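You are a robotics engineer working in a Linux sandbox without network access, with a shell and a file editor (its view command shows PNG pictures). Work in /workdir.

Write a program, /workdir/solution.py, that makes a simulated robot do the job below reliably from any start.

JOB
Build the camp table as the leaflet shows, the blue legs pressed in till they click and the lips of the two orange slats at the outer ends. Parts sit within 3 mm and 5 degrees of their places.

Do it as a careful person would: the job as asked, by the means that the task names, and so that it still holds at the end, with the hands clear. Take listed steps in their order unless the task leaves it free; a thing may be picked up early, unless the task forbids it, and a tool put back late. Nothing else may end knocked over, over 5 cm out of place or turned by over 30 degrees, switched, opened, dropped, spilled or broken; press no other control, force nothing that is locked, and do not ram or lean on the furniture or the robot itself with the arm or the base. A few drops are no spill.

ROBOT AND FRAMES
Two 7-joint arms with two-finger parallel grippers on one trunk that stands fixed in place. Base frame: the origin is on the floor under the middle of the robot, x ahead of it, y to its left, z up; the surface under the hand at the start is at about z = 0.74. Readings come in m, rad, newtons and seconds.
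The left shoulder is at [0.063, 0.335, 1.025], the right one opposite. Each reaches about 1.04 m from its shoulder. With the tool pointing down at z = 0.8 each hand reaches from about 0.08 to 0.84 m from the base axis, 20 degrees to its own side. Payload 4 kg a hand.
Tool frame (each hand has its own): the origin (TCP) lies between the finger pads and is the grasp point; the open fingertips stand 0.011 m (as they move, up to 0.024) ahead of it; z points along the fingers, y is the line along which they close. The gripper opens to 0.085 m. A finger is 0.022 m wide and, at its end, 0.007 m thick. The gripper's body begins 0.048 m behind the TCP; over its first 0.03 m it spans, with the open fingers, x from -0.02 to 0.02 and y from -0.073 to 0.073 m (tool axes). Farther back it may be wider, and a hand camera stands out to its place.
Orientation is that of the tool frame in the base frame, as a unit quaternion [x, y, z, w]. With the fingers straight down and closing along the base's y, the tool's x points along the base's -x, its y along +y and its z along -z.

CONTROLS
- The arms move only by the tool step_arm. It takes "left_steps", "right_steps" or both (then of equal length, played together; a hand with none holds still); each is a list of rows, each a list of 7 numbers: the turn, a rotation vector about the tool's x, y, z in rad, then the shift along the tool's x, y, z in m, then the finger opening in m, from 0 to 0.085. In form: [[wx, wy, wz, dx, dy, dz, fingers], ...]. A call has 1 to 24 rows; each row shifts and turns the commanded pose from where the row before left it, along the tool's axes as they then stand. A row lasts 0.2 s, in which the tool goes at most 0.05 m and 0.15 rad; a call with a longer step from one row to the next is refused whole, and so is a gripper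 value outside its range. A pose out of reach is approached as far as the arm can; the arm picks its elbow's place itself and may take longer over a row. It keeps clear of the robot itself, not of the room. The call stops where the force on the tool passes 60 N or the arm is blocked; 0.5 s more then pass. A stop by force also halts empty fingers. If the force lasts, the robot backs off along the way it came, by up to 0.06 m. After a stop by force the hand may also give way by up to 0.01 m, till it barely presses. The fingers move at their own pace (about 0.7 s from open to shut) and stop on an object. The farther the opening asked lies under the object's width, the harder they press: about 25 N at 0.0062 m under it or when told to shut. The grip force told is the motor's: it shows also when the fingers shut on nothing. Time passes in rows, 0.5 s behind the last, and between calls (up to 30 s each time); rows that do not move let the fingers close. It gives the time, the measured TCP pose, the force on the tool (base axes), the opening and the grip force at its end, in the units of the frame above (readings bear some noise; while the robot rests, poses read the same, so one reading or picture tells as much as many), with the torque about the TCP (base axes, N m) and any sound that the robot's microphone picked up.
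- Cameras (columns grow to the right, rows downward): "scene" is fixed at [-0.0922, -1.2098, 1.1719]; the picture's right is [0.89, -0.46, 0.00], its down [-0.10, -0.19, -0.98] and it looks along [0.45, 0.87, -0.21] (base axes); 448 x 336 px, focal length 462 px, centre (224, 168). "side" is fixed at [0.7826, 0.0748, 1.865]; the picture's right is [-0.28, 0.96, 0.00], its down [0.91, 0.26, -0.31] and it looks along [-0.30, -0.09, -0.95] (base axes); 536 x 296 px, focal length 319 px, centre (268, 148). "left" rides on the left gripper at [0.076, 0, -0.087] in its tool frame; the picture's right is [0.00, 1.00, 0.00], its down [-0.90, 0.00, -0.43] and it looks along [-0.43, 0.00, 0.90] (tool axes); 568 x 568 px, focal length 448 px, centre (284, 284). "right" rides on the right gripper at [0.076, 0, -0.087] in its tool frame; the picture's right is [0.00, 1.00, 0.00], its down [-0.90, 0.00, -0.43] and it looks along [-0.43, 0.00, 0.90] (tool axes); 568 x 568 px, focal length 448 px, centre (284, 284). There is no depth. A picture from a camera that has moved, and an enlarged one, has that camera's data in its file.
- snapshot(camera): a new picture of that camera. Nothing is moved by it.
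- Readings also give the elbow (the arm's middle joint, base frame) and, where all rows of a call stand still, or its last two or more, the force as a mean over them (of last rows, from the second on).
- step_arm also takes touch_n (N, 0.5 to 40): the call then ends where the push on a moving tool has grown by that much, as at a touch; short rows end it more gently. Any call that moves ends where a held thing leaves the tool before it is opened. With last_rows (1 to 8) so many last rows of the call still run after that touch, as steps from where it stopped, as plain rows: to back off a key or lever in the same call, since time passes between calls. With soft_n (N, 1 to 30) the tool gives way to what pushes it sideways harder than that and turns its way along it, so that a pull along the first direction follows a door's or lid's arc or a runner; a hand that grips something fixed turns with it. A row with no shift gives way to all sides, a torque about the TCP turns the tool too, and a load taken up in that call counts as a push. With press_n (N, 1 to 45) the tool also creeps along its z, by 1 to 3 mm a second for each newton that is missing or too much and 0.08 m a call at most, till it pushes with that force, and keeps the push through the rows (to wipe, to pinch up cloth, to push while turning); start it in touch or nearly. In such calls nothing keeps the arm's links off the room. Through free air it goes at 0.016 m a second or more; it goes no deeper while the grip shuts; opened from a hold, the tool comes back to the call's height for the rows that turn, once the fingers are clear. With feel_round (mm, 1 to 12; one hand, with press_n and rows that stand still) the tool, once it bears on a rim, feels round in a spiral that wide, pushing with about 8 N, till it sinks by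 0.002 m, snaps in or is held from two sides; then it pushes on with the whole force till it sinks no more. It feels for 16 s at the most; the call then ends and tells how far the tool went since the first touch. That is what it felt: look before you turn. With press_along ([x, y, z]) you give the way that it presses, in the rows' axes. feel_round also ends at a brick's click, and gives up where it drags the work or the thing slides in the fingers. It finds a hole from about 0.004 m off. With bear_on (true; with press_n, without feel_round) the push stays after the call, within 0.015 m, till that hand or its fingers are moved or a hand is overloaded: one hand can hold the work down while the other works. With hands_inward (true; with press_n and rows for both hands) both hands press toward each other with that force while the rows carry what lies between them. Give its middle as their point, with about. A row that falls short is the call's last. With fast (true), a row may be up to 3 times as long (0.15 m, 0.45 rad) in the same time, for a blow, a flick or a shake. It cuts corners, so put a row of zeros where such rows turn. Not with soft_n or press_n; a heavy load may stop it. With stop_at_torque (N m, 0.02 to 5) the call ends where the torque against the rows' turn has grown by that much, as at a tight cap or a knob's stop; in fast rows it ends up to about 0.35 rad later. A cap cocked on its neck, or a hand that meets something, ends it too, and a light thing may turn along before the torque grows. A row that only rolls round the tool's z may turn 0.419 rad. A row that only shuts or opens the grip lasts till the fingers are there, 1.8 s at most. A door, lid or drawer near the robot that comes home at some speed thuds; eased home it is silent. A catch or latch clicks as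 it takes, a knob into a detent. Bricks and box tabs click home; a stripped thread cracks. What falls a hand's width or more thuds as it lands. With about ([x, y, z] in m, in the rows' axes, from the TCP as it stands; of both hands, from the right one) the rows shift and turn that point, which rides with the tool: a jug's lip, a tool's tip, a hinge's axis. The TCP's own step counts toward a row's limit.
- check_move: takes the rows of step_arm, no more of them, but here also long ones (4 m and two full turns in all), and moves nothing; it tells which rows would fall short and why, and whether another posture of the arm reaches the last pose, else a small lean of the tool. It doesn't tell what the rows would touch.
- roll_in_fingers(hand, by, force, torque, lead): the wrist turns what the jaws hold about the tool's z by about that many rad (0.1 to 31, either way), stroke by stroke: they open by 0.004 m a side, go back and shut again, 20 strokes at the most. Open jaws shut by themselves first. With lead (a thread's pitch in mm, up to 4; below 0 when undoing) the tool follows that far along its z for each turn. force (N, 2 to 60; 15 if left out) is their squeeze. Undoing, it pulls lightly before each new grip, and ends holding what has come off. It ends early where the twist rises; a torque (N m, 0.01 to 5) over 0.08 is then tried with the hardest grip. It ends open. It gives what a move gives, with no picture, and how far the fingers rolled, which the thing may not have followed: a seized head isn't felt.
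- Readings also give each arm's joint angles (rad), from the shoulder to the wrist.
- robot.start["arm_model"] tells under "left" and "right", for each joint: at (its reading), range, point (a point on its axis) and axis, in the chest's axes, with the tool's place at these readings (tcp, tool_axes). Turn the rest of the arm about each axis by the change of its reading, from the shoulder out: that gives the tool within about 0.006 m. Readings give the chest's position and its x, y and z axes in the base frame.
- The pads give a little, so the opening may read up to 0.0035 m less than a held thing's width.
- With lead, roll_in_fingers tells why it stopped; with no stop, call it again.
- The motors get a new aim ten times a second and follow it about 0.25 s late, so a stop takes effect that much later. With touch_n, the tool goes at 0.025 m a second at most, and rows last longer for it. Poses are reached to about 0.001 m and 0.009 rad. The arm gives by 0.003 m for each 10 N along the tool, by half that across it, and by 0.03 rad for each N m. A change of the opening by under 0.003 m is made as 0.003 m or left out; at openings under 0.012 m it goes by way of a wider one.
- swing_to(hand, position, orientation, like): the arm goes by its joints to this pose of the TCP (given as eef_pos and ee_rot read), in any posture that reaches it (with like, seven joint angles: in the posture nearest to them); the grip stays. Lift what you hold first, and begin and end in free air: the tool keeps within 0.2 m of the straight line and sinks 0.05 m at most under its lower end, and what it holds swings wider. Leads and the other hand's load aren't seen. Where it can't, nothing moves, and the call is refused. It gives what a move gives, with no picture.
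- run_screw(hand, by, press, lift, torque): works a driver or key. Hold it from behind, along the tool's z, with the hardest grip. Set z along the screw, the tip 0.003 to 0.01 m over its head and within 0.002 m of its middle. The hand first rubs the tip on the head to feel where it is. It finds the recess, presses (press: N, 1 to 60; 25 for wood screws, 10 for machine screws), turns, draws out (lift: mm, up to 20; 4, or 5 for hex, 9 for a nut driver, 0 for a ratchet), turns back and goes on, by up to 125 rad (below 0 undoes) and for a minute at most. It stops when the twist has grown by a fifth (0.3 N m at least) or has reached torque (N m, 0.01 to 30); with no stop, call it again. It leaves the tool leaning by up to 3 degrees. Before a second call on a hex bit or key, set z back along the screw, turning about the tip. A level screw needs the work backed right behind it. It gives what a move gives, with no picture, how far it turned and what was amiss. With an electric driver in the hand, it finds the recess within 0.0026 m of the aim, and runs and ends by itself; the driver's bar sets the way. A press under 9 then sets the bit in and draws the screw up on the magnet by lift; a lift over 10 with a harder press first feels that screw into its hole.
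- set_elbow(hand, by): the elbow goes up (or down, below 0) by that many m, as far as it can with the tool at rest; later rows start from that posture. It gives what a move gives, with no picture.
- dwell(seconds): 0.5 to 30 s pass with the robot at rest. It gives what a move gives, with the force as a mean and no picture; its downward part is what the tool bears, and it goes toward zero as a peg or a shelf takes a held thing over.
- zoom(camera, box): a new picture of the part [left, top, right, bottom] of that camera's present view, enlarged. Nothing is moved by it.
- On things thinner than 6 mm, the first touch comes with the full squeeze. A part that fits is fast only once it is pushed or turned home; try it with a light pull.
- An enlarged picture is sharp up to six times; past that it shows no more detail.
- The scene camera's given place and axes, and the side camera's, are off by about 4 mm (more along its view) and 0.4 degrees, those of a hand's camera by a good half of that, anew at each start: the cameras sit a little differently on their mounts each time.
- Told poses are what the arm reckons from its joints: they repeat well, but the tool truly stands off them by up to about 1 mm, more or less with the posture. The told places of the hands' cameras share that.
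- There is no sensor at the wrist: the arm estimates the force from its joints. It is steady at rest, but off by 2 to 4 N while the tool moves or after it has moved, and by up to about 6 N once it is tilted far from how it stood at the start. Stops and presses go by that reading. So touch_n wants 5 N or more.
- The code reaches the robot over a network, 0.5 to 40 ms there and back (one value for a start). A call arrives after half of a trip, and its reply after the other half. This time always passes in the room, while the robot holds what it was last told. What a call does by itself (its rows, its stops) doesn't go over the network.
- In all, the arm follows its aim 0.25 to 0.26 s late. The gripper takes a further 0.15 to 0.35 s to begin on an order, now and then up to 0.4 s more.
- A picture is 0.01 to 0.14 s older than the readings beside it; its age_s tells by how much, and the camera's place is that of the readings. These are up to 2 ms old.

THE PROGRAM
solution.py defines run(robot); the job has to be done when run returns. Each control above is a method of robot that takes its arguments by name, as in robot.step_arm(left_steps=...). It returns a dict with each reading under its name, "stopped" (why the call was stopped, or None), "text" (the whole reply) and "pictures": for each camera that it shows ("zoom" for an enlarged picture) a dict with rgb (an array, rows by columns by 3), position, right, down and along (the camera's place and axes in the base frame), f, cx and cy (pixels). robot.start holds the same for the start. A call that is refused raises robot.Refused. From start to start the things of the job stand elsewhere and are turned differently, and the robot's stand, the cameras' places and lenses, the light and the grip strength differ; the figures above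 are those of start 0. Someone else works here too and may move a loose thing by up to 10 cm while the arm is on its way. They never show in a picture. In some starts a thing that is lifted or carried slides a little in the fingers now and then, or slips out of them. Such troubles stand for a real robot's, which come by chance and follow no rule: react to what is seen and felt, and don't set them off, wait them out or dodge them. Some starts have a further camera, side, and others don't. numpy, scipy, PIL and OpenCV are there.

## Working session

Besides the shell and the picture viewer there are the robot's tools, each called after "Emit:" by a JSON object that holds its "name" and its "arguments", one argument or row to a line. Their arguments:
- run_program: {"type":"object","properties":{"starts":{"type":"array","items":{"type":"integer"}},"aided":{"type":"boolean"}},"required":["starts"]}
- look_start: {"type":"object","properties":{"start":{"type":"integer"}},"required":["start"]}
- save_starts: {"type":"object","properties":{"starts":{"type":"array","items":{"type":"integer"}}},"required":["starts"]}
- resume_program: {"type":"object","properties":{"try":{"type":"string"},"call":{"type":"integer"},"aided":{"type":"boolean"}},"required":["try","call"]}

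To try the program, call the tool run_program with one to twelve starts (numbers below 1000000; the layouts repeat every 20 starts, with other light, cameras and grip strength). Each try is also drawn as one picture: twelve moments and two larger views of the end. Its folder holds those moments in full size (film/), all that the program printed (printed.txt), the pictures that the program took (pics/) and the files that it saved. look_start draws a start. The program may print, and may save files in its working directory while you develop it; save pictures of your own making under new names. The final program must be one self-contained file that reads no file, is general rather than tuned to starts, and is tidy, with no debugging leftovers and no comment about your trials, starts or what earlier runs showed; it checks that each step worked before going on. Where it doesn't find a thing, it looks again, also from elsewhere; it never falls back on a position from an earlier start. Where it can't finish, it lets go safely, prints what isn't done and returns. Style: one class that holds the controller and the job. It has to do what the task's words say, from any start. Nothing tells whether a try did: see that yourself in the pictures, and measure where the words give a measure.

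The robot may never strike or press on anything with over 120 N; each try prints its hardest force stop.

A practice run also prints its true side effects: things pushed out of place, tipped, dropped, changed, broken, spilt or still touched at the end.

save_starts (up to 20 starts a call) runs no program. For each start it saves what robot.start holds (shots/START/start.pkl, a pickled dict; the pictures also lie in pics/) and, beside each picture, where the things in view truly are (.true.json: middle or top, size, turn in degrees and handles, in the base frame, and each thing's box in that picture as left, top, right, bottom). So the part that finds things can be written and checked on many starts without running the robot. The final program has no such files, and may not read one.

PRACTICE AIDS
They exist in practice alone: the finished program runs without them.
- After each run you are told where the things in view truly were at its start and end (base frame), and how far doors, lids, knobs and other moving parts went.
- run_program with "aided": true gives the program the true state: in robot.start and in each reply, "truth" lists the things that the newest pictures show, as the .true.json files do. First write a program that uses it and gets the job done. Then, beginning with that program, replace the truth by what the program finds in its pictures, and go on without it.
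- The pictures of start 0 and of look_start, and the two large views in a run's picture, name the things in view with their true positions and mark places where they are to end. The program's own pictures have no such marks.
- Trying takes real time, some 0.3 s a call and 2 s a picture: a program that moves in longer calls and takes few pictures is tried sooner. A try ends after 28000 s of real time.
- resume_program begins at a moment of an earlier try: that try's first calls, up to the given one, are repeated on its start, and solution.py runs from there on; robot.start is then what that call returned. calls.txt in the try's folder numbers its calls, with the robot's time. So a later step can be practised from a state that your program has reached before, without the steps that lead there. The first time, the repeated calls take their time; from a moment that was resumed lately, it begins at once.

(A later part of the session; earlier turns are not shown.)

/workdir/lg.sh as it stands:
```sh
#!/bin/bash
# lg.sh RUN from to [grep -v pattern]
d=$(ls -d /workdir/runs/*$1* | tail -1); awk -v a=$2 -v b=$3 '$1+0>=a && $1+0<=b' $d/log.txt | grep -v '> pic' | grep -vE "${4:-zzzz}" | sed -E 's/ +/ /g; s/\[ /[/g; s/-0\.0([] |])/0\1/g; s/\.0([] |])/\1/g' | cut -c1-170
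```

```bash
cd /workdir && dmesg 2>/dev/null | tail -3; ./lg.sh 016_start64 71 150 'v1[08] ' | head -150
```

```text
 71 fit skid v1 [752 -461.6 765.2|5.5 6.9 37.3] d [0. -0. 0.4] 0.3 n358 s0.68 
 71 fit skid v2 [752 -461.6 765.4|5.5 6.8 37.3] d [0.1 0. 0.1] 0.1 n790 s0.68 
 71 fit skid v2 [752 -461.6 765.5|5.5 6.8 37.3] d [0. 0. 0.1] 0 n788 s0.68 
 71 fit skid v2 [752.2 -461 764.7|91.9 3.7 37.3] d [0.2 0.5 -0.7] 4.7 n973 s0.44 
 71 fit skid v2 [751.8 -461.6 764.7|-174.5 7.2 37.4] d [-0.2 -0. -0.7] 0.4 n751 s0.69 
 71 fit skid v2 [752.5 -462 765.6|-82.7 6.3 37.3] d [0.5 -0.4 0.2] 1.9 n854 s0.39 
 72 > r 1 [724.8 -488.6 817|-174.5 -8 35.9] F [0.6 0.6 -0.6] w 38 q7 0.81 
 73 > r 4 [726.4 -484 785|-174.5 -8 35.9] F [1.5 1.4 0.3] w 38 q7 0.81 
 74 > r 1 [726.4 -484 786.3|-174.5 -8 35.9] F [1.8 0.8 -0.5] w 18 q7 0.81 
 74 take = True
 75 > r 3 [727 -483.3 815.8|-174.5 -8 35.9] F [1. 0.6 -0.5] w 18 q7 0.81 
 75 insert right (skid,1) [0 0 0|0 0 0] 
 75 line_up right (skid,1) [0 0 0|0 0 0] [-0. 28. 1.] 
 76 > r 18 [461.5 70.7 859.4|-179.9 -14.9 0.1] F [1.4 -1.2 -2.1] w 18 q7 -1.08 
 77 fit skid v1 [497.8 71.1 841.5|-0.1 0.5 0.4] d [0.3 -0. -0.8] 0.6 n315 s0.60 
 77 fit spine v1 [498.4 -61.6 767.2|0 0 90.1] d [1.5 0.2 0. ] 0 n289 s0.64 
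 77 fit spine v1 [498.4 -61.6 767.2|0 0 90.1] d [0. 0. 0.] 0 n289 s0.64 
 78 > r 3 [462.7 71.1 805.4|-179.5 -15.5 -0.4] F [2.1 -1.1 -2.6] w 18 q7 -1.13 
 79 > r 3 [462.9 70.8 785.9|-179.5 -15.6 -0.4] F [2.5 -1.4 -0.2] w 18 q7 -1.15 
 80 fit skid v1 [499.8 70.8 768.7|0 -0.3 0] d [-0. -0.1 0.4] 0.2 n311 s0.66 
 80 fit spine v2 [498.2 -61 767.2|0 0 89.8] d [-0.2 0.6 -0. ] 0.3 n456 s0.53 
 80 fit spine v2 [498.2 -61 767.2|0 0 89.8] d [-0. -0. -0.] 0 n456 s0.53 
 81 > r 1 [461.1 72.4 785.7|-179.6 -15.9 -0.4] F [1.6 -2.3 1.2] w 18 q7 -1.15 
 82 fit skid v1 [497.9 72.2 768.6|-0.2 -0.4 -0.1] d [-0. -0. -0.] 0.1 n311 s0.66 
 82 fit spine v2 [498.3 -61.3 767.2|0 0 90] d [0.1 -0.3 0. ] 0.2 n455 s0.58 
 82 fit spine v2 [498.3 -61.3 767.2|0 0 90] d [-0. -0. 0.] 0 n455 s0.58 
 82 feed right [1.5 -1000. -0. ] 0.013 0.016 
 83 > r 5 [461.4 59.3 785.8|-179.6 -15.9 -0.5] F [0.6 2. 2.5] w 18 q7 -1.14 
 84 > r 5 [461.7 43.1 785.8|-179.6 -15.7 -0.4] F [1.1 0.3 3.1] w 18 q7 -1.13 
 84 feed = True
 85 > r 1 [461.3 42.6 785.8|-179.6 -15.7 -0.4] F [0.3 -1.1 1.1] w 18 q7 -1.13 
 85 let_go right 
 86 > r 1 [461.3 42.6 784.7|-180 -15.4 -0.4] F [0.1 -1.1 0.2] w 28.1 q7 -1.13 
 87 > r 2 [451.3 42.6 823|-179.9 -15.5 -0.3] F [0.4 -1.6 -0.4] w 28.1 q7 -1.13 
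 87 confirm right skid[498.3 43.7 767.2|0 0 0] (skid,1) 
 88 > r 1 [443.3 42.3 852.7|-179.9 -15.5 -0.3] F [2.5 -1.4 -1.3] w 60 q7 -1.12 
 90 > r 2 [421.5 42.8 930.1|-179.7 -15.5 -0.3] F [1.7 -1.6 -1.5] w 60 q7 -1.10 
 91 fit spine v2 [498.5 -63.4 767.2|0 0 90.1] d [0.2 -2.1 -0. ] 0.1 n662 s0.51 
 91 fit spine v2 [498.5 -63.4 767.2|0 0 90.1] d [-0. 0. -0.] 0 n662 s0.51 
 91 fit skid v2 [497.6 42.7 767.9|-0.5 -0.3 -0.2] d [-0.7 -0.9 0.7] 0.6 n807 s0.66 
 91 fill (skid,-1) t=230 clock=158
 91 hand_over plan(left 4.5 way[-32 0 -16.1|0 0 0]38) 
 92 > r 15 [360.4 -519.1 1019.7|179.9 -0.2 -17] F [1.2 0.4 0.2] w 60 q7 0.36 
 92 take left skid[721.5 340.2 764.9|-175.8 2.5 -12] way[-32 0 -16.1|0 0 0]38 
 93 > l 11 [693.8 336.5 891.7|-175.7 2.9 -12] F [-1.8 1.9 -1.1] w 38.3 q7 -0.18 
 94 fit skid v1 [721.5 340.4 765.7|-177.8 2 -12.2] d [0.1 0.2 0.8] 2 n465 s0.55 
 95 > l 2 [691.8 344.8 823.4|-177.7 2.2 -12] F [-1. 0.6 -1.3] w 38.3 q7 -0.20 
 96 fit skid v1 [720.4 340.4 765.8|-179.1 1.9 -12.1] d [-1.1 -0. 0. ] 1.4 n333 s0.44 
 96 fit skid v2 [721.5 340.3 765.8|-178.3 3 -12] d [1.1 -0.1 -0. ] 1.4 n783 s0.48 
 96 fit skid v2 [721.2 340.4 764.9|-178.4 3.3 -11.9] d [-0.3 0.1 -0.9] 0.3 n783 s0.47 
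 96 fit skid v2 [719.6 341.4 760.2|-84.1 5 -11.8] d [-1.9 1. -5.5] 4.6 n763 s0.31 
 96 fit skid v2 [722.1 340.1 768.1|1.8 0.7 -12.2] d [0.7 -0.2 2.3] 2.4 n810 s0.53 
 96 fit skid v2 [721.1 342.1 764.3|92.2 3 -12.6] d [-0.4 1.7 -1.5] 0.8 n811 s0.28 BAD
 97 > l 1 [692.7 343 853.4|-177.7 2.2 -12] F [-1. 1. -2.6] w 38.3 q7 -0.19 
 97 take = False
 97 take left skid[722.1 340.1 768.1|1.8 0.7 -12.2] way[-32 0 16.1|180 0 0]38 
 98 > l 2 [692.1 342.2 895.1|-178.1 0.7 -12] F [-1. -0.3 -0.7] w 38.3 q7 -0.17 
 99 fit skid v1 [722.1 340.6 768|1.6 0.7 -12.3] d [-0. 0.5 -0.1] 0.3 n384 s0.58 
 100 > l 2 [691.6 345.5 825.1|-178.1 0.7 -12] F [-0.7 -1.7 -0.7] w 38.3 q7 -0.22 
 101 fit skid v1 [721.4 339.5 767.8|1.6 0.4 -12.2] d [-0.7 -1. -0.1] 0.3 n327 s0.44 
 101 fit skid v2 [721.9 340.1 768|1.8 0.5 -11.9] d [0.5 0.5 0.2] 0.4 n720 s0.39 
 101 fit skid v2 [722 340.1 768.2|2.6 0.4 -11.8] d [0.1 0.1 0.2] 0.9 n705 s0.40 
 101 fit skid v2 [722.8 340.4 772|88.3 0.7 -12.3] d [0.9 0.4 4. ] 3.5 n925 s0.23 BAD
 101 fit skid v2 [722.3 340.2 768.6|-175.3 0.1 -11.6] d [0.4 0.2 0.6] 2.9 n801 s0.39 
 101 fit skid v2 [721.8 339.2 769.6|-85.3 2 -11.4] d [-0.1 -0.9 1.5] 3.3 n805 s0.28 BAD
 102 > l 1 [689.9 345.1 816.7|-178.1 0.7 -12.2] F [-2.2 1.1 -1. ] w 38.3 q7 -0.23 
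 103 > l 4 [690.6 346.2 784.4|-178.1 0.7 -12.2] F [-1.1 -0.9 -0.8] w 38.3 q7 -0.24 
 104 > l 1 [690.7 346.2 784.6|-178.2 0.7 -12.2] F [-1.1 -1.8 -2. ] w 18 q7 -0.24 
 104 take = True
 105 > l 3 [690.7 346.6 815.2|-178.1 0.7 -12] F [-0.2 -1.5 -4.7] w 18 q7 -0.23 
 105 insert left (skid,-1) [0 0 0|0 0 0] 
 105 line_up left (skid,-1) [0 0 0|0 0 0] [0.1 -28. 1. ] 
 106 > l 17 [466.2 -196.8 859.2|-180 -0.2 -0.1] F [-1.5 -0.2 -1.7] w 18 q7 -1.23 
 107 fit skid v1 [498 -196.5 842.8|-0.5 -0.4 -0.2] d [-0.4 0.1 -0.7] 0.6 n322 s0.55 
 107 fit spine+1 v1 [498.9 -60 767.2|0 0 90.3] d [0.4 3.4 -0. ] 0.1 n258 s0.56 
 107 fit spine v1 [498.9 -60 767.2|0 0 90.3] d [-0. 0. -0.] 0 n258 s0.56 
 108 > l 3 [467.7 -192.6 804.9|-179.9 0.3 0.5] F [-1.1 -1.1 -2.3] w 18 q7 -1.25 
 109 > l 3 [467.5 -192.9 785.1|-179.5 0.1 0.5] F [-1. -0.2 -1.4] w 18 q7 -1.26 
 110 fit skid v1 [499.5 -192.5 769.2|-0.2 -0.6 0.1] d [0.4 -0.1 0.7] 0.5 n322 s0.54 
 110 fit spine+1 v2 [499.1 -60 767.2|0 0 90] d [0.2 -0. -0. ] 0.3 n428 s0.50 
 110 fit spine v2 [499.1 -60 767.2|0 0 90] d [0. -0. -0.] 0 n428 s0.50 
 111 > l 1 [466.9 -194 784.9|-179.5 0 0.5] F [-0.5 0.3 0. ] w 18 q7 -1.26 
 112 fit skid v1 [498.9 -193.5 769.2|-0.4 -0.6 0.1] d [0. -0. 0.1] 0.1 n322 s0.55 
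 112 fit spine+1 v2 [499.1 -60.1 767.2|0 0 90] d [-0. -0.1 -0. ] 0 n427 s0.49 
 112 fit spine v2 [499.1 -60.1 767.2|0 0 90] d [0. -0. -0.] 0 n427 s0.49 
 113 > l 1 [467 -193.7 784.7|-179.7 0.2 0.5] F [-0.9 -0.4 1.9] w 18 q7 -1.26 
 114 fit skid v1 [498.9 -193.2 768.8|-0.4 -0.4 0.1] d [-0. -0. -0.1] 0 n322 s0.54 
 114 fit spine+1 v2 [499.1 -59.9 767.2|0 0 90] d [0. 0.2 -0. ] 0.1 n424 s0.49 
 114 fit spine v2 [499.1 -59.9 767.2|0 0 90] d [0. -0. -0.] 0 n424 s0.49 
 114 feed left [-2.3 1000. -0. ] 0.013 0.016 
 115 > l 5 [467.5 -180.6 784.8|-179.5 0.3 0.3] F [-0.5 -0.6 1.5] w 18 q7 -1.27 
 116 > l 4 [466.8 -164.2 784.7|-179.5 0.2 0.3] F [1. -1.3 -0.6] w 18 q7 -1.30 
 116 feed = True
 117 > l 1 [466.8 -164.2 784.7|-179.5 0.2 0.3] F [1.2 -1.3 -0.5] w 18 q7 -1.30 
 117 let_go left 
 118 > l 1 [467 -164.1 783.5|-179.5 0.2 0.3] F [0.1 -0.7 -1.6] w 28.1 q7 -1.30 
 119 > l 2 [466.8 -164.5 823.7|-179.5 0.2 0.3] F [-1. -0.9 -1.6] w 28.1 q7 -1.27 
 119 confirm left skid[499.1 -164.9 767.2|0 0 0] (skid,-1) 
 120 > l 1 [467.5 -165.2 854|-179.5 0.2 0.3] F [-0.6 -0.9 -1.5] w 60 q7 -1.25 
 122 > l 2 [467.9 -165.8 933.9|-179.7 0.2 0.3] F [-0.4 -0.1 -1.8] w 60 q7 -1.20 
 123 fit spine+1 v2 [498.6 -56.1 767.2|0 0 90.2] d [-0.5 3.8 0. ] 0.2 n704 s0.49 
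 123 fit spine v2 [498.6 -56.1 767.2|0 0 90.2] d [-0. 0. 0.] 0 n704 s0.49 
 123 fit skid v2 [499.1 -163.6 769.3|-0.1 -0.8 0.5] d [0. 1.2 2. ] 0.9 n735 s0.55 
 123 SETBACK the skid does not sit in its place
 123 withdraw 
 124 > l 4 [468 -165.7 984.2|-179.7 0.2 0.3] F [-2.2 -0.2 -0.4] w 60 q7 -1.14 
 124 review 
 125 > r 16 [381.2 -242 1100.2|-179.7 -24.8 -0.4] F [-0.3 -1.1 -1.4] w 85.3 q7 -0.33 
 127 > r 14 [428.2 -241.4 1100.4|-179.7 -24.7 -0.3] F [-1.6 -1.8 0.4] w 84.7 q7 -0.34 
 128 > r 5 [427.8 -241.5 1100.4|-179.7 -24.8 -0.3] F [-1.5 -1.9 0.2] w 84.7 q7 -0.34 
 129 > r 5 [427.8 -241.5 1100.5|-179.7 -24.8 -0.3] F [-1.5 -1.9 0.3] w 84.7 q7 -0.34 
 130 > r 5 [427.8 -241.4 1100.5|-179.7 -24.8 -0.3] F [-1.4 -1.9 0.3] w 84.7 q7 -0.34 
 130 SETBACK the right hand did not get through
 130 withdraw 
 130 review 
 131 > r 10 [380.1 -240.2 1099.6|179.9 -24.8 -0.1] F [0.9 0.2 -0.8] w 85.3 q7 -0.34 
 133 > r 14 [427.1 -240.3 1099.5|179.9 -25 -0.1] F [1.8 -1.9 0. ] w 85.3 q7 -0.35 
 134 > r 5 [427 -240.3 1099.7|179.8 -25 -0.1] F [1.7 -2.4 -0.3] w 84.7 q7 -0.35 
 135 > r 5 [427 -240.2 1099.8|179.9 -25.1 -0.1] F [1.7 -2.5 -0.3] w 84.7 q7 -0.35 
 136 > r 5 [427 -240.2 1099.8|179.9 -25.1 -0.1] F [1.7 -2.6 -0.2] w 84.7 q7 -0.35 
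 136 SETBACK the right hand did not get through
 136 withdraw 
 136 review 
 137 > r 10 [380.8 -239.8 1100.1|179.9 -24.7 -0.1] F [-0.1 -2.2 -0.2] w 85.3 q7 -0.34 
 139 > r 14 [427.1 -240.2 1099.9|179.9 -24.8 0.4] F [-1.5 -3.3 -0.2] w 84.7 q7 -0.34 
 140 > r 5 [428 -240.1 1100.2|179.9 -25 0.5] F [-2.4 -2.3 0. ] w 85.3 q7 -0.33 
 141 > r 5 [427.7 -240.2 1100.2|179.8 -25 0.5] F [-2.2 -2.6 -0.2] w 84.7 q7 -0.33 
 142 > r 5 [427.7 -240.2 1100.4|179.9 -25 0.5] F [-2.2 -2.6 -0.2] w 84.7 q7 -0.33 
 142 SETBACK the right hand did not get through
 142 withdraw 
 142 review 
 143 > r 10 [380.1 -239.7 1099.5|179.9 -24.8 -0.2] F [1.4 -0.1 -1.3] w 85.3 q7 -0.34 
 145 > r 7 [426.9 -239.9 1099.4|179.9 -24.8 -0.2] F [-2.3 -2.7 -1.9] w 84.7 q7 -0.35 
 146 > r 5 [426.5 -239.9 1099.5|179.9 -25 -0.2] F [-2.4 -3.1 -1.8] w 84.7 q7 -0.35 
 147 > r 5 [426.4 -240 1099.7|179.9 -25 -0.2] F [-2.5 -3. -1.8] w 84.7 q7 -0.35 
 148 > r 5 [426.4 -240 1099.8|179.9 -25 -0.2] F [-2.5 -3. -1.9] w 84.7 q7 -0.35 
 148 SETBACK the right hand did not get through
 148 withdraw 
 149 > l 24 [359.6 520 1022.8|-179.9 -0.2 16.9] F [0. 0. 0.8] w 60 q7 -0.16 
 150 > r 8 [359.3 -520 1019.6|-179.8 0 -17.2] F [1. 0.6 -1.2] w 85.3 q7 0.30 
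 150 END t=292
```

```bash
cd /workdir && grep -n 'SETBACK\|fill \|review$\|review  *$' runs/016_start62/log.txt | cut -c1-120; ./lg.sh 016_start62 24 200 'v1[08] |^ *[0-9]+ (orange|bamboo)' | grep -v '> [lr] [0-9]* .*w 85' | head -230
```

```text
119:  23  fill (spine,0) t=174 clock=37
149:  42  fill (skid,1) t=192 clock=90
197:  65  fill (skid,-1) t=213 clock=124
269: 103  fill (leg,(1,1)) t=278 clock=193
318: 129    SETBACK the leg does not sit in its place
320: 129  review 
411: 150  fill (leg,(1,-1)) t=337 clock=254
475: 182    SETBACK the leg does not sit in its place
477: 182  review 
585: 221  fill (leg,(1,-1)) t=438 clock=381
639: 247     SETBACK the frame is no longer where it was
642: 248  review 
656: 261   SETBACK the leg left the right hand
658: 261  review 
765: 300  fill (leg,(1,-1)) t=550 clock=504
786: 313     SETBACK the right hand did not get through
 24 take right spine[427.6 -78 769.2|0.1 0 -3.8] way[0 0 13.6|180 0 0]64 
 25 > r 12 [428 -79 893.6|180 0.1 -3.9] F [-0.8 0.1 -2.6] w 64.5 q7 -0.86 
 26 fit spine v1 [429.1 -78.2 768.1|0.3 -0.1 -3.8] d [1.4 -0.1 -1.1] 0.3 n425 s0.69 
 27 > r 2 [428.8 -78.5 822.2|-179.6 -0.2 -3.9] F [-2.5 -0.3 -1.8] w 64.5 q7 -0.90 
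 28 fit spine v1 [428.7 -77.9 767.7|0.2 0.1 -3.8] d [-0.4 0.2 -0.4] 0.2 n402 s0.70 
 28 fit spine v2 [429 -78 767.8|0.2 0 -3.8] d [0.2 -0.1 0.1] 0.1 n822 s0.68 
 29 > r 1 [429.2 -78.3 813.6|-179.8 -0.1 -3.9] F [0.2 -0.9 -1.5] w 64.5 q7 -0.90 
 30 > r 4 [428.9 -78.1 781.7|-179.8 -0.1 -3.9] F [-2.5 -0.3 -1.3] w 64.5 q7 -0.92 
 31 > r 1 [428.7 -78.2 781.6|-179.7 -0.1 -3.9] F [-2.2 -0.3 -1.1] w 43.9 q7 -0.92 
 31 take = True
 32 > r 3 [428.5 -78.7 811.8|-179.7 -0.1 -3.9] F [-1.4 0.3 -1.4] w 43.9 q7 -0.92 
 32 set_down right [450 22.5 767.6|0 0 90.5] 
 33 > r 13 [450.1 22.1 811.6|179.9 0.2 90.5] F [0.3 -0.4 -2.8] w 43.9 q7 0.33 
 34 fit spine v1 [450.9 20.5 792|-0.3 0.8 90.4] d [0.1 -1. -5.9] 0.7 n321 s0.61 
 35 > r 1 [449.7 22.9 807.8|179.8 -0.8 90.5] F [-1. -0.7 -3.3] w 43.9 q7 0.33 
 36 > r 3 [450.4 23 788.4|179.8 -0.8 90.5] F [-0.9 0.1 -0.6] w 43.9 q7 0.32 
 36 let_go right 
 37 > r 1 [450.3 22.8 787.2|179.8 -0.8 90.5] F [0.1 -0.2 -1.4] w 54.1 q7 0.32 
 38 > r 2 [450 22 827.8|179.8 -0.9 90.5] F [-0.8 0.6 -1.9] w 54.1 q7 0.35 
 38 confirm right spine[450.6 22.2 768.9|-0.1 -0.1 90.4] (spine,0) 
 39 > r 1 [449.8 22.1 857.8|180 -0.6 90.5] F [-1.9 0.6 -1.8] w 60.1 q7 0.38 
 41 > r 2 [449.6 21 937.6|179.8 -0.8 90.5] F [-1.2 -0.9 -2.2] w 60.1 q7 0.45 
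 42 fit spine v2 [451 22.3 767|1.3 0.5 90.4] d [0.4 0. -1.9] 1.6 n1012 s0.62 
 42 fill (skid,1) t=192 clock=90
 43 > r 15 [360.1 -520.5 1020.6|180 0 -17.2] F [-1.3 -0.5 -2.1] w 60.1 q7 0.21 
 43 take left skid[681.9 314.7 752.4|0.5 -0.2 -86.8] way[32 0 16.1|180 0 0]26 
 44 > l 15 [682.9 282.4 878.3|-179.4 -0.1 -87] F [-0.1 0.8 0.9] w 25.5 q7 1.04 
 45 fit skid v1 [682.4 316.2 753.5|0.4 0 -86.8] d [0.5 1.5 1.1] 0.2 n474 s0.68 
 46 > l 2 [684.4 283.1 809.7|-179.4 -0.1 -87] F [0.9 0. 0.4] w 25.5 q7 1.01 
 47 fit skid v1 [682.7 315.1 753.3|0.3 0.1 -86.8] d [0.3 -1.1 -0.1] 0.2 n439 s0.68 
 47 fit skid v2 [682.6 315.2 753.3|0.2 0.3 -86.8] d [-0.1 0.1 -0.1] 0.2 n917 s0.60 
 47 fit skid v2 [682.5 316.6 751.9|0 0.5 -86.8] d [-0.2 1.4 -1.3] 0.3 n917 s0.61 
 47 fit skid v2 [683.2 318 750.7|89.8 1 -86.7] d [0.5 2.8 -2.6] 0.9 n851 s0.44 
 47 fit skid v2 [682.5 316.6 751.6|179.9 0.6 -86.8] d [-0.2 1.5 -1.7] 0.5 n863 s0.60 
 47 fit skid v2 [682.8 318.7 749.9|-91.8 1.5 -86.4] d [0.2 3.5 -3.4] 2.3 n968 s0.36 
 48 > l 1 [684.3 281.5 801.2|-179.8 0.2 -87] F [0.3 0.5 0.4] w 25.5 q7 0.99 
 49 > l 4 [684.1 282.9 769.7|-179.8 0.2 -87] F [0.6 0.1 1.1] w 25.5 q7 0.98 
 50 > l 1 [684.1 282.9 769.7|-179.8 0.2 -87] F [0.8 0. 1.1] w 17.9 q7 0.98 
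 50 take = True
 51 > l 3 [684.6 283.1 799.7|-179.8 0.2 -87] F [0.3 0.2 -0.2] w 17.9 q7 1.00 
 51 insert left (skid,1) [0 0 0|0 0 0] 
 51 line_up left (skid,1) [0 0 0|0 0 0] [-0.2 28. 1. ] 
 52 > l 14 [482.1 155.4 859.8|180 -0.1 0.1] F [0.3 1.3 0.7] w 17.9 q7 -0.79 
 53 fit skid v1 [448.7 155.3 841.6|0 0.6 0.1] d [-1.1 0. -2.1] 0.7 n299 s0.52 
 53 fit spine v1 [449.9 21.8 767.6|0 0 90.6] d [-1.1 -0.5 -0. ] 0.2 n316 s0.57 
 53 fit spine v1 [449.9 21.8 767.6|0 0 90.6] d [-0. -0. -0.] 0 n316 s0.57 
 54 > l 3 [481.7 155 807.4|180 -0.8 0.5] F [0. 0. 0.8] w 17.9 q7 -0.87 
 55 > l 3 [480.8 155 787.2|180 -0.7 0.5] F [-0.6 0.5 0.9] w 17.9 q7 -0.89 
 56 fit skid v1 [448.7 154.3 768.7|-0.1 -0.2 0.4] d [0.7 -0.1 0.6] 0.2 n299 s0.51 
 56 fit spine v2 [449.8 21.8 767.6|0 0 90.6] d [-0.1 0. -0. ] 0 n325 s0.57 
 56 fit spine v2 [449.8 21.8 767.6|0 0 90.6] d [-0. -0. -0.] 0 n325 s0.57 
 56 feed left [7.2 -1000. -0. ] 0.013 0.016 
 57 > l 5 [481.1 141.4 787|179.9 -0.8 0.5] F [-0.5 0.9 0.2] w 17.9 q7 -0.90 
 58 > l 5 [481.8 125.9 786.9|179.9 -0.8 0.5] F [-0.5 1.1 0.3] w 17.9 q7 -0.92 
 58 feed = True
 59 > l 1 [481.6 126.1 786.7|179.9 -0.8 0.5] F [-0.4 1.2 0.2] w 17.9 q7 -0.92 
 59 let_go left 
 60 > l 1 [481.6 126.1 786.8|179.9 -0.8 0.5] F [-0.3 1.2 0.8] w 28.1 q7 -0.92 
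 61 > l 2 [481.2 125.5 827.3|179.9 -0.8 0.6] F [0.6 0.3 0.1] w 28.1 q7 -0.88 
 61 confirm left skid[448.6 126.8 767.6|0 0 0.6] (skid,1) 
 62 > l 1 [480.6 126.1 857.3|179.9 -0.8 0.6] F [-0.8 -0.1 1.7] w 60.1 q7 -0.85 
 64 > l 2 [479.6 126.2 936.8|179.9 -1 0.5] F [-1.2 -0.7 -0.1] w 60.1 q7 -0.79 
 65 fit spine v2 [450.2 19 767.6|0 0 90.3] d [0.4 -2.8 -0. ] 0.4 n778 s0.54 
 65 fit spine v2 [450.2 19 767.6|0 0 90.3] d [-0. -0. -0.] 0 n778 s0.54 
 65 fit skid v2 [449.8 125.6 767.7|0.1 0.1 0.7] d [1.2 -1.2 0.1] 0.1 n944 s0.57 
 65 fill (skid,-1) t=213 clock=124
 65 hand_over plan(right 2.3 way[42 -15.9 0|-90 0 0]42) 
 66 > l 11 [361.4 518.7 1020.2|-179.9 0 17.1] F [0.4 0.6 0.3] w 60.1 q7 0.18 
 66 take right skid[693.8 -319.8 753.6|-89.2 -0.3 -88.9] way[42 -15.9 0|-90 0 0]42 
 67 > r 10 [692.4 -361.9 880.6|-179.1 -0.1 -88.9] F [-1.3 0.5 -1.8] w 42.1 q7 -1.43 
 68 fit skid v1 [695.2 -319.2 755|-89.4 -0.3 -88.8] d [1.4 0.6 1.3] 0.2 n434 s0.67 
 69 > r 2 [696.1 -361 812.1|-179.1 -0.1 -88.8] F [-0.8 0. -1.6] w 42.1 q7 -1.42 
 70 fit skid v1 [695.3 -319.1 754.8|-89.7 -0.1 -88.8] d [0.1 0.1 -0.2] 0.3 n423 s0.64 
 70 fit skid v2 [695.2 -319.1 754.8|-89.9 -0.1 -88.8] d [-0.1 0. -0.1] 0.2 n857 s0.65 
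 70 fit skid v2 [695.2 -319.1 754.8|-90.1 -0.1 -88.8] d [-0. 0. -0.] 0.2 n858 s0.65 
 70 fit skid v2 [693.6 -320.8 754.1|2.4 -2.5 -88.9] d [-1.6 -1.7 -0.6] 3.2 n1178 s0.42 
 70 fit skid v2 [695.2 -319.2 754.9|89.4 -0.2 -88.8] d [-0. -0.1 0.1] 0.7 n858 s0.57 
 70 fit skid v2 [693.3 -318.5 751.9|-179.6 -1.7 -88.9] d [-2. 0.5 -2.9] 1.6 n918 s0.44 
 71 > r 1 [695.8 -360.7 803.3|-179.8 0 -88.8] F [-0.8 1.4 -0.1] w 42.1 q7 -1.42 
 72 > r 4 [696.6 -360.6 771.1|-179.8 0 -88.8] F [-0.5 -0.5 -0.8] w 42.1 q7 -1.42 
 73 > r 1 [696.4 -360.9 771.8|-179.8 0 -88.8] F [-0.9 0.2 -1.8] w 20 q7 -1.42 
 73 take = True
 74 > r 3 [696.1 -361.1 801.2|-179.9 -0.1 -88.8] F [-1.9 0.1 -2.9] w 20 q7 -1.42 
 75 > r 18 [501.6 -11.7 982.5|-135 0 -0.1] F [-1.4 -1.9 1. ] w 20 q7 -0.04 
 76 fit skid v1 [459.1 2.3 968.3|-45.1 -2.7 -0.5] d [-0.6 3.1 -3.3] 2.7 n273 s0.45 
 77 > r 1 [502.6 -13.9 983.3|-134.9 2.5 0.4] F [-3.7 -1.3 1.4] w 20 q7 -0.07 
 78 fit skid v1 [459.7 1 972.6|-45.2 1 -0.6] d [0.1 1.3 1.5] 1.4 n265 s0.65 
 78 take left skid[459.7 1 972.6|-45.2 1 -0.6] way[-32 0 16.1|180 0 0]38 
 79 > l 11 [429.9 88.8 1062|134.9 1.1 -0.7] F [-1.3 0.8 0.3] w 38 q7 0.11 
 80 fit skid v1 [460.2 1.7 973.2|-45.9 0.4 -1] d [0.6 0.5 1. ] 1 n364 s0.71 
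 81 > l 2 [429.2 40.3 1011.7|133.9 0.5 -1.2] F [-0.9 1. 0.8] w 38 q7 0.14 
 82 fit skid v1 [460.1 1.9 972.8|-42.1 0.5 -0.9] d [0.5 0.6 0.6] 3.1 n409 s0.69 
 82 fit skid v2 [460.3 2.3 973|-42.2 0.3 -0.9] d [0.2 0.3 0.3] 0.2 n863 s0.69 
 83 > l 1 [429.8 34.1 1007.6|137.8 0.4 -1] F [-1.6 1.6 -0.4] w 38 q7 0.04 
 84 > l 4 [428.1 13 984.3|137.9 0.4 -1.1] F [-0.7 0.3 1.5] w 38 q7 0.03 
 85 > l 1 [428.1 13.3 984.2|137.8 0.4 -1] F [-0.5 1.2 1.5] w 18.5 q7 0.03 
 85 take = True
 85 let_go right 0.02 
 86 > r 1 [502.8 -14.4 983.5|-134.8 2.4 0.5] F [-1.7 0. 0.3] w 38 q7 -0.07 
 87 > r 2 [504.2 -42.4 1012.4|-134.8 2.3 0.5] F [-2.4 -0.3 0.4] w 38 q7 -0.06 
 88 > r 2 [508.3 -99.3 1068.2|-134.9 2.4 0.4] F [-2.6 -1.5 0.9] w 38 q7 -0.05 
 89 > r 12 [359.5 -520.9 1020.8|-179.9 0.1 -17.2] F [-0.8 1.1 -0.2] w 38 q7 0.17 
 89 insert left (skid,-1) [0 0 0|0 0 0] 
 89 line_up left (skid,-1) [0 0 0|0 0 0] [0.1 -28. 1. ] 
 90 > l 6 [417.7 -114.1 858.6|180 -0.2 0.1] F [-0.3 -0.3 1.9] w 18.5 q7 -0.97 
 91 fit skid v1 [449.7 -113.8 842|-0.3 0.6 0.1] d [-0.1 0.3 -0.9] 0.8 n303 s0.56 
 91 fit spine+1 v1 [449.8 21.6 767.6|0 0 90.1] d [-0.4 2.5 -0. ] 0.2 n276 s0.62 
 91 fit spine v1 [449.8 21.6 767.6|0 0 90.1] d [-0. 0. -0.] 0 n276 s0.62 
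 92 > l 3 [417.7 -112.2 804.4|-179.7 -0.6 0.1] F [-1.1 0.5 1.5] w 18.5 q7 -0.98 
 93 > l 3 [417.6 -112 784.1|-179.7 -0.5 0.1] F [-0.7 -1.7 1.4] w 17.9 q7 -0.98 
 94 fit skid v1 [449.6 -111.9 767.9|-0.1 0.1 0] d [0.2 -0.1 0.5] 0.2 n304 s0.60 
 94 fit spine+1 v2 [449.9 21.6 767.6|0 0 90.1] d [0. -0. -0.] 0.1 n444 s0.54 
 94 fit spine v2 [449.9 21.6 767.6|0 0 90.1] d [-0. -0. -0.] 0 n444 s0.54 
 94 feed left [-5. 1000. -0.] 0.013 0.016 
 95 > l 5 [417.7 -98.8 784.1|-179.8 -0.6 0.1] F [-0.6 -1.9 0.5] w 17.9 q7 -0.97 
 96 > l 4 [417.2 -82.9 784.9|-179.8 -0.5 0.1] F [-0.1 -1.7 1.3] w 17.9 q7 -0.95 
 96 feed = True
 97 > l 1 [417.3 -83.1 784.8|-179.7 -0.5 0.1] F [-0.1 -1.4 1.2] w 17.9 q7 -0.95 
 97 let_go left 
 98 > l 1 [417.4 -83.1 784.8|-179.8 -0.5 0.1] F [-0.1 -1.7 1.2] w 28.1 q7 -0.95 
 99 > l 2 [417 -82.9 825.1|-179.8 -0.6 0.1] F [1.5 0.2 0.6] w 28.1 q7 -0.95 
 99 confirm left skid[450 -83.4 767.6|0 0 0.1] (skid,-1) 
 100 > l 1 [416.3 -83.9 855|-179.8 -0.6 0.1] F [-0.7 0.2 0.9] w 60.1 q7 -0.94 
 102 > l 2 [415.4 -83.5 934.6|-179.9 -0.6 0.1] F [0.4 0.3 0.5] w 60.1 q7 -0.94 
 103 fit spine+1 v2 [449.8 24.1 767.6|0 0 89.9] d [-0.1 2.5 0. ] 0.1 n714 s0.62 
 103 fit spine v2 [449.8 24 767.6|0 0 89.9] d [0. -0.1 0. ] 0 n715 s0.62 
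 103 fit skid v2 [449.7 -82.9 768.5|-0.7 -0.4 0.1] d [-0.3 0.6 1. ] 0.8 n724 s0.68 
 103 fill (leg,(1,1)) t=278 clock=193
 104 > l 16 [361.6 519.4 1019.3|-179.8 0 17] F [1. -0.2 1.2] w 60.1 q7 0.33 
 104 take right leg[533.2 -376.7 765.8|-0.1 0.2 0] way[0 0 59|180 0 0]34 
 105 > r 6 [533.3 -377.2 965.4|180 0 -0.1] F [-0.8 1.2 -1.7] w 34.1 q7 -0.17 
 106 fit leg v1 [533.5 -376.4 765.6|0.1 0.1 0] d [0.3 0.3 -0.2] 0.2 n191 s0.67 
 107 > r 2 [532.9 -377 901|180 0.1 0] F [-1. 0.6 -0.5] w 34.1 q7 -0.21 
 108 fit leg v1 [533.3 -376.3 765.5|0 0 0] d [-0.2 0.1 -0.1] 0.2 n194 s0.68 
 108 fit leg v2 [533.5 -376.4 766|0 0.1 0] d [0.2 -0. 0.5] 0.1 n389 s0.66 
 109 > r 1 [533.4 -376.4 892.1|180 0.1 0] F [-1.4 -0.1 -1.7] w 34.1 q7 -0.21 
 110 > r 7 [532.9 -376.2 825.6|180 0.1 -0.1] F [-0.9 0.2 -2.5] w 34.1 q7 -0.28 
 111 > r 1 [532.9 -376.2 825.6|180 0.1 -0.1] F [-0.8 0. -2.3] w 14 q7 -0.28 
 111 take = True
 112 > r 3 [533.6 -376.4 855.2|180 0 0] F [-1.5 0.7 -2.4] w 14 q7 -0.25 
 112 insert right (leg,(1,1)) [0 0 0|0 0 60] 
 112 line_up right (leg,(1,1)) [0 0 0|0 0 60] [0. 0. 26.] 
 113 > r 15 [520.7 130.3 920.4|-179.9 -0.1 60.4] F [-0.9 0.5 -1.1] w 14 q7 0.02 
 114 fit leg v1 [521.5 130.2 861.8|-0.2 0.1 60.4] d [0.4 0.5 0.1] 0.3 n224 s0.52 
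 114 fit spine+2 v1 [449.2 20.1 766.8|0 0 89.5] d [-0.6 -3.9 -0.8] 0.4 n771 s0.61 
 114 fit skid v1 [450 126.8 766.8|0 0 -0.1] d [-0.2 -0. 0. ] 0 n599 s0.67 
 115 > r 4 [519.2 126.7 849.3|-179.9 -0.1 59.9] F [0.1 0.1 -1.2] w 14 q7 -0.03 
 116 > r 1 [519.6 126.6 845|-179.9 0.1 59.9] F [0.8 -0.5 -1.2] w 14 q7 -0.03 
 117 fit leg v1 [520.2 127 786.1|-0.2 0 59.9] d [0. 0.2 -0. ] 0.2 n224 s0.52 
 117 fit spine+2 v2 [449.6 20.5 768|0 0 89.6] d [0.4 0.4 1.3] 0 n1359 s0.61 
 117 fit skid v2 [450.4 127.2 768|0 0 -0.1] d [-0. -0. 0.] 0 n1117 s0.66 
 117 feed right [-0. -0. -1000.] 0.012 0.014 
 118 > r 5 [519.5 126.6 833|-179.9 0.1 59.9] F [0.3 0. -0.7] w 14 q7 -0.04 
 119 > r 4 [519.5 126.9 820.9|-179.9 -0.1 59.9] F [-1.4 -0.6 -0.3] w 14 q7 -0.05 
 119 feed = True
 119 bear_down right 30 True 
 120 > r 1 [519.6 127.1 820.7|-179.9 -0.1 59.9] F [-2.5 -2. 5.4] w 14 q7 -0.05 
 121 > r 1 [519.5 127.1 820.6|179.9 -0.1 59.9] F [-3.2 -3. 10.8] w 14 q7 -0.05 
 122 > r 1 [519.9 127.4 819.5|179.9 -0.2 59.9] F [-2.5 -2.7 14.1] w 14 q7 -0.05 snap
 122 bear_down = True
 123 > r 2 [519.1 126.5 819.7|-179.9 0.1 59.9] F [0.1 0.3 -2.6] w 14 q7 -0.05 
 123 let_go right 
 124 > r 1 [519.3 126.3 820.9|-179.6 -0.1 59.9] F [-0.5 0.9 -1.5] w 23.7 q7 -0.04 
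 125 > r 4 [519.6 126.1 895.1|-179.7 0 59.9] F [-1.6 0.2 -1.4] w 23.7 q7 0.00 
 125 confirm right leg[520.4 127.1 760|0 0 59.9] (leg,(1,1)) 
 126 > r 1 [519.3 125.8 925.6|-179.6 -0.1 59.9] F [-1.7 -0.3 -1.8] w 60.3 q7 0.02 
 128 > r 3 [519.7 125.4 1005.9|-179.6 -0.1 60] F [-0.2 -0.3 -1.1] w 60.3 q7 0.10 
 129 fit spine+2 v2 [449.4 19.8 765.3|0 0 89.9] d [-0.3 -0.7 -2.8] 0.3 n3045 s0.64 
 129 fit skid v2 [449.3 126.4 765.3|0 0 0] d [-0.2 -0. 0. ] 0.3 n1128 s0.64 
 129 fit leg v2 [520.6 127.1 760.2|-0.2 -0.3 59.9] d [0.2 0. 0.2] 0.4 n352 s0.63 
 129 SETBACK the leg does not sit in its place
 129 withdraw 
 129 review 
 150 spine[449.4 20.8 767.2|0 0 90.1] [('spine', 0)]
 150 skid[449 127.4 767.2|0 0 0.1] [('skid', 1)]
 150 skid[449.5 -86.1 767.2|0 0 0.2] [('skid', -1)]
 150 orange[453 -304.2 769.5|0.6 0.1 -179.6] 
 150 orange[448.3 281.6 769.2|-0.4 -0.1 -179.6] 
 150 bamboo[452.4 -236 769.6|0.1 -0.1 0.5] 
 150 bamboo[451.8 -167.7 770.3|0.6 0.1 0.4] 
 150 bamboo[448.7 213.2 769.2|-0.4 0.2 0.4] 
 150 bamboo[447.9 349.6 769.3|-0.1 -0.1 0.4] 
 150 bamboo[447.4 417.6 769.5|-0.4 0 0.4] 
 150 leg[518.8 127.4 759.2|0 0 0.1] [('leg', (1, 1))]
 150 leg[478.3 -377.1 765.8|-0.1 0 0] 
 150 leg[423.1 -377.3 766|0 0.3 0] 
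 150 leg[368.6 -377.5 766.1|0.1 -0.2 0] 
 150 rail[635.4 13.6 763.7|-0.4 -0.5 -89.6] 
 150 rail[585.4 13.4 763.8|0.1 -0.3 -89.6] 
 150 mat [488.8 14.8 755.6|0 0 0.5] ['[723.5 -126.8 740|0 0 1.6]']
 150 fill (leg,(1,-1)) t=337 clock=254
 151 take right leg[478.3 -377.1 765.8|-0.1 0 0] way[0 0 59|180 0 0]34 
 152 > r 5 [476.9 -377.9 964.4|180 0.1 -0.3] F [-0.7 0. -1.7] w 34.1 q7 -0.09 
 153 fit leg v1 [479.1 -377 765.6|0 0 0] d [0.8 0.2 -0.2] 0.1 n193 s0.66 
 154 > r 2 [477.8 -377.9 899.3|-180 0.1 0.1] F [-1.5 0.5 -0.2] w 34.1 q7 -0.13 
 155 fit leg v1 [478.6 -376.8 765.1|-0.1 -0.2 0] d [-0.4 0.2 -0.5] 0.2 n195 s0.65 
 155 fit leg v2 [479 -376.9 765.7|-0.1 -0.1 0] d [0.3 -0.1 0.6] 0.1 n390 s0.63 
 156 > r 1 [478 -377.3 891.7|180 0.1 0] F [-2.2 -0.7 -1.3] w 34.1 q7 -0.14 
 157 > r 7 [478.3 -377.2 823.7|-180 0.1 0.1] F [-1.3 0.1 -0.3] w 34.1 q7 -0.19 
 158 > r 1 [478.3 -377.2 823.7|-180 0.1 0.1] F [-1.3 0. -0.4] w 14 q7 -0.19 
 158 take = True
 159 > r 3 [477.9 -376.5 854.7|179.9 -0.1 0] F [-1.5 1.5 -1.2] w 14 q7 -0.17 
 159 insert right (leg,(1,-1)) [0 0 0|0 0 60] 
 159 line_up right (leg,(1,-1)) [0 0 0|0 0 60] [0. 0. 26.] 
 160 > r 15 [378.6 127.8 918.5|179.9 -0.2 60] F [-0.9 -0.4 -2.8] w 14 q7 -0.26 
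 161 fit leg v1 [379.3 127.8 860.9|0 -0.2 60] d [0. 0.2 1.5] 0.2 n224 s0.52 
 161 fit spine+3 v1 [450.9 20.3 766.2|0 0 90.2] d [1.5 -0.5 -0.9] 0.1 n1132 s0.63 
 161 fit skid+1 v1 [450.6 126.8 766.2|0 0 0.2] d [0.3 -0.1 0. ] 0 n558 s0.65 
 162 > r 10 [380.4 126.1 845.3|179.9 -0.2 59.8] F [-2. 0.1 -2.8] w 14 q7 -0.30 
 163 > r 1 [380.1 126.4 840.5|179.9 -0.2 60] F [-1.3 0.1 -1. ] w 14 q7 -0.30 
 164 fit leg v1 [380.7 126.4 783.4|0 -0.2 60] d [-0. 0.3 0.2] 0.1 n224 s0.52 
 164 fit spine+3 v2 [450.5 20.7 768.2|0 0 90.2] d [-0.4 0.4 2. ] 0 n1784 s0.58 
 164 fit skid+1 v2 [450.3 127.2 768.2|0 0 0.2] d [0.1 -0. 0. ] 0 n985 s0.60 
 165 > r 1 [379.8 127.1 844.4|179.8 -0.3 60] F [-1.1 0.6 -1.2] w 14 q7 -0.30 
 166 fit leg v1 [380.4 127.7 787.1|0 -0.3 60] d [0. 0. -0.] 0 n224 s0.53 
 166 fit spine+3 v2 [450.5 20.8 768.4|0 0 90.1] d [0.1 0.1 0.1] 0 n1793 s0.60 
 166 fit skid+1 v2 [450.4 127.3 768.4|0 0 0.1] d [-0. -0. 0.] 0 n986 s0.62 
 167 > r 1 [379.9 127 842.8|179.9 -0.2 60] F [-1.1 0.1 -1.1] w 14 q7 -0.30 
 168 fit leg v1 [380.3 127.3 785.3|0 -0.3 60] d [-0.1 -0. -0.1] 0 n225 s0.53 
 168 fit spine+3 v2 [450.5 20.8 768.7|0 0 90.1] d [-0. 0. 0.3] 0 n1781 s0.60 
 168 fit skid+1 v2 [450.3 127.3 768.7|0 0 0.1] d [0. -0. 0.] 0 n982 s0.62 
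 169 > r 1 [379.9 127 844.1|179.9 -0.2 59.8] F [-1. 0.5 -1.6] w 14 q7 -0.30 
 170 fit leg v1 [380.3 127.1 786.6|0 -0.3 60] d [0. -0. 0.] 0 n225 s0.54 
 170 fit spine+3 v2 [450.5 20.8 768.7|0 0 90.1] d [0. 0. 0.] 0 n1786 s0.60 
 170 fit skid+1 v2 [450.4 127.3 768.7|0 0 0.1] d [0. -0. 0.] 0 n984 s0.62 
 170 feed right [-0. -0. -1000.] 0.012 0.014 
 171 > r 5 [379.9 127 835.5|179.8 -0.3 60] F [-2.5 -1.1 3.2] w 14 q7 -0.30 
 172 > r 4 [380.1 126.7 819.3|179.8 -0.3 60] F [-0.9 -0.1 1.4] w 14 q7 -0.32 
 172 feed = True
 172 bear_down right 30 True 
```

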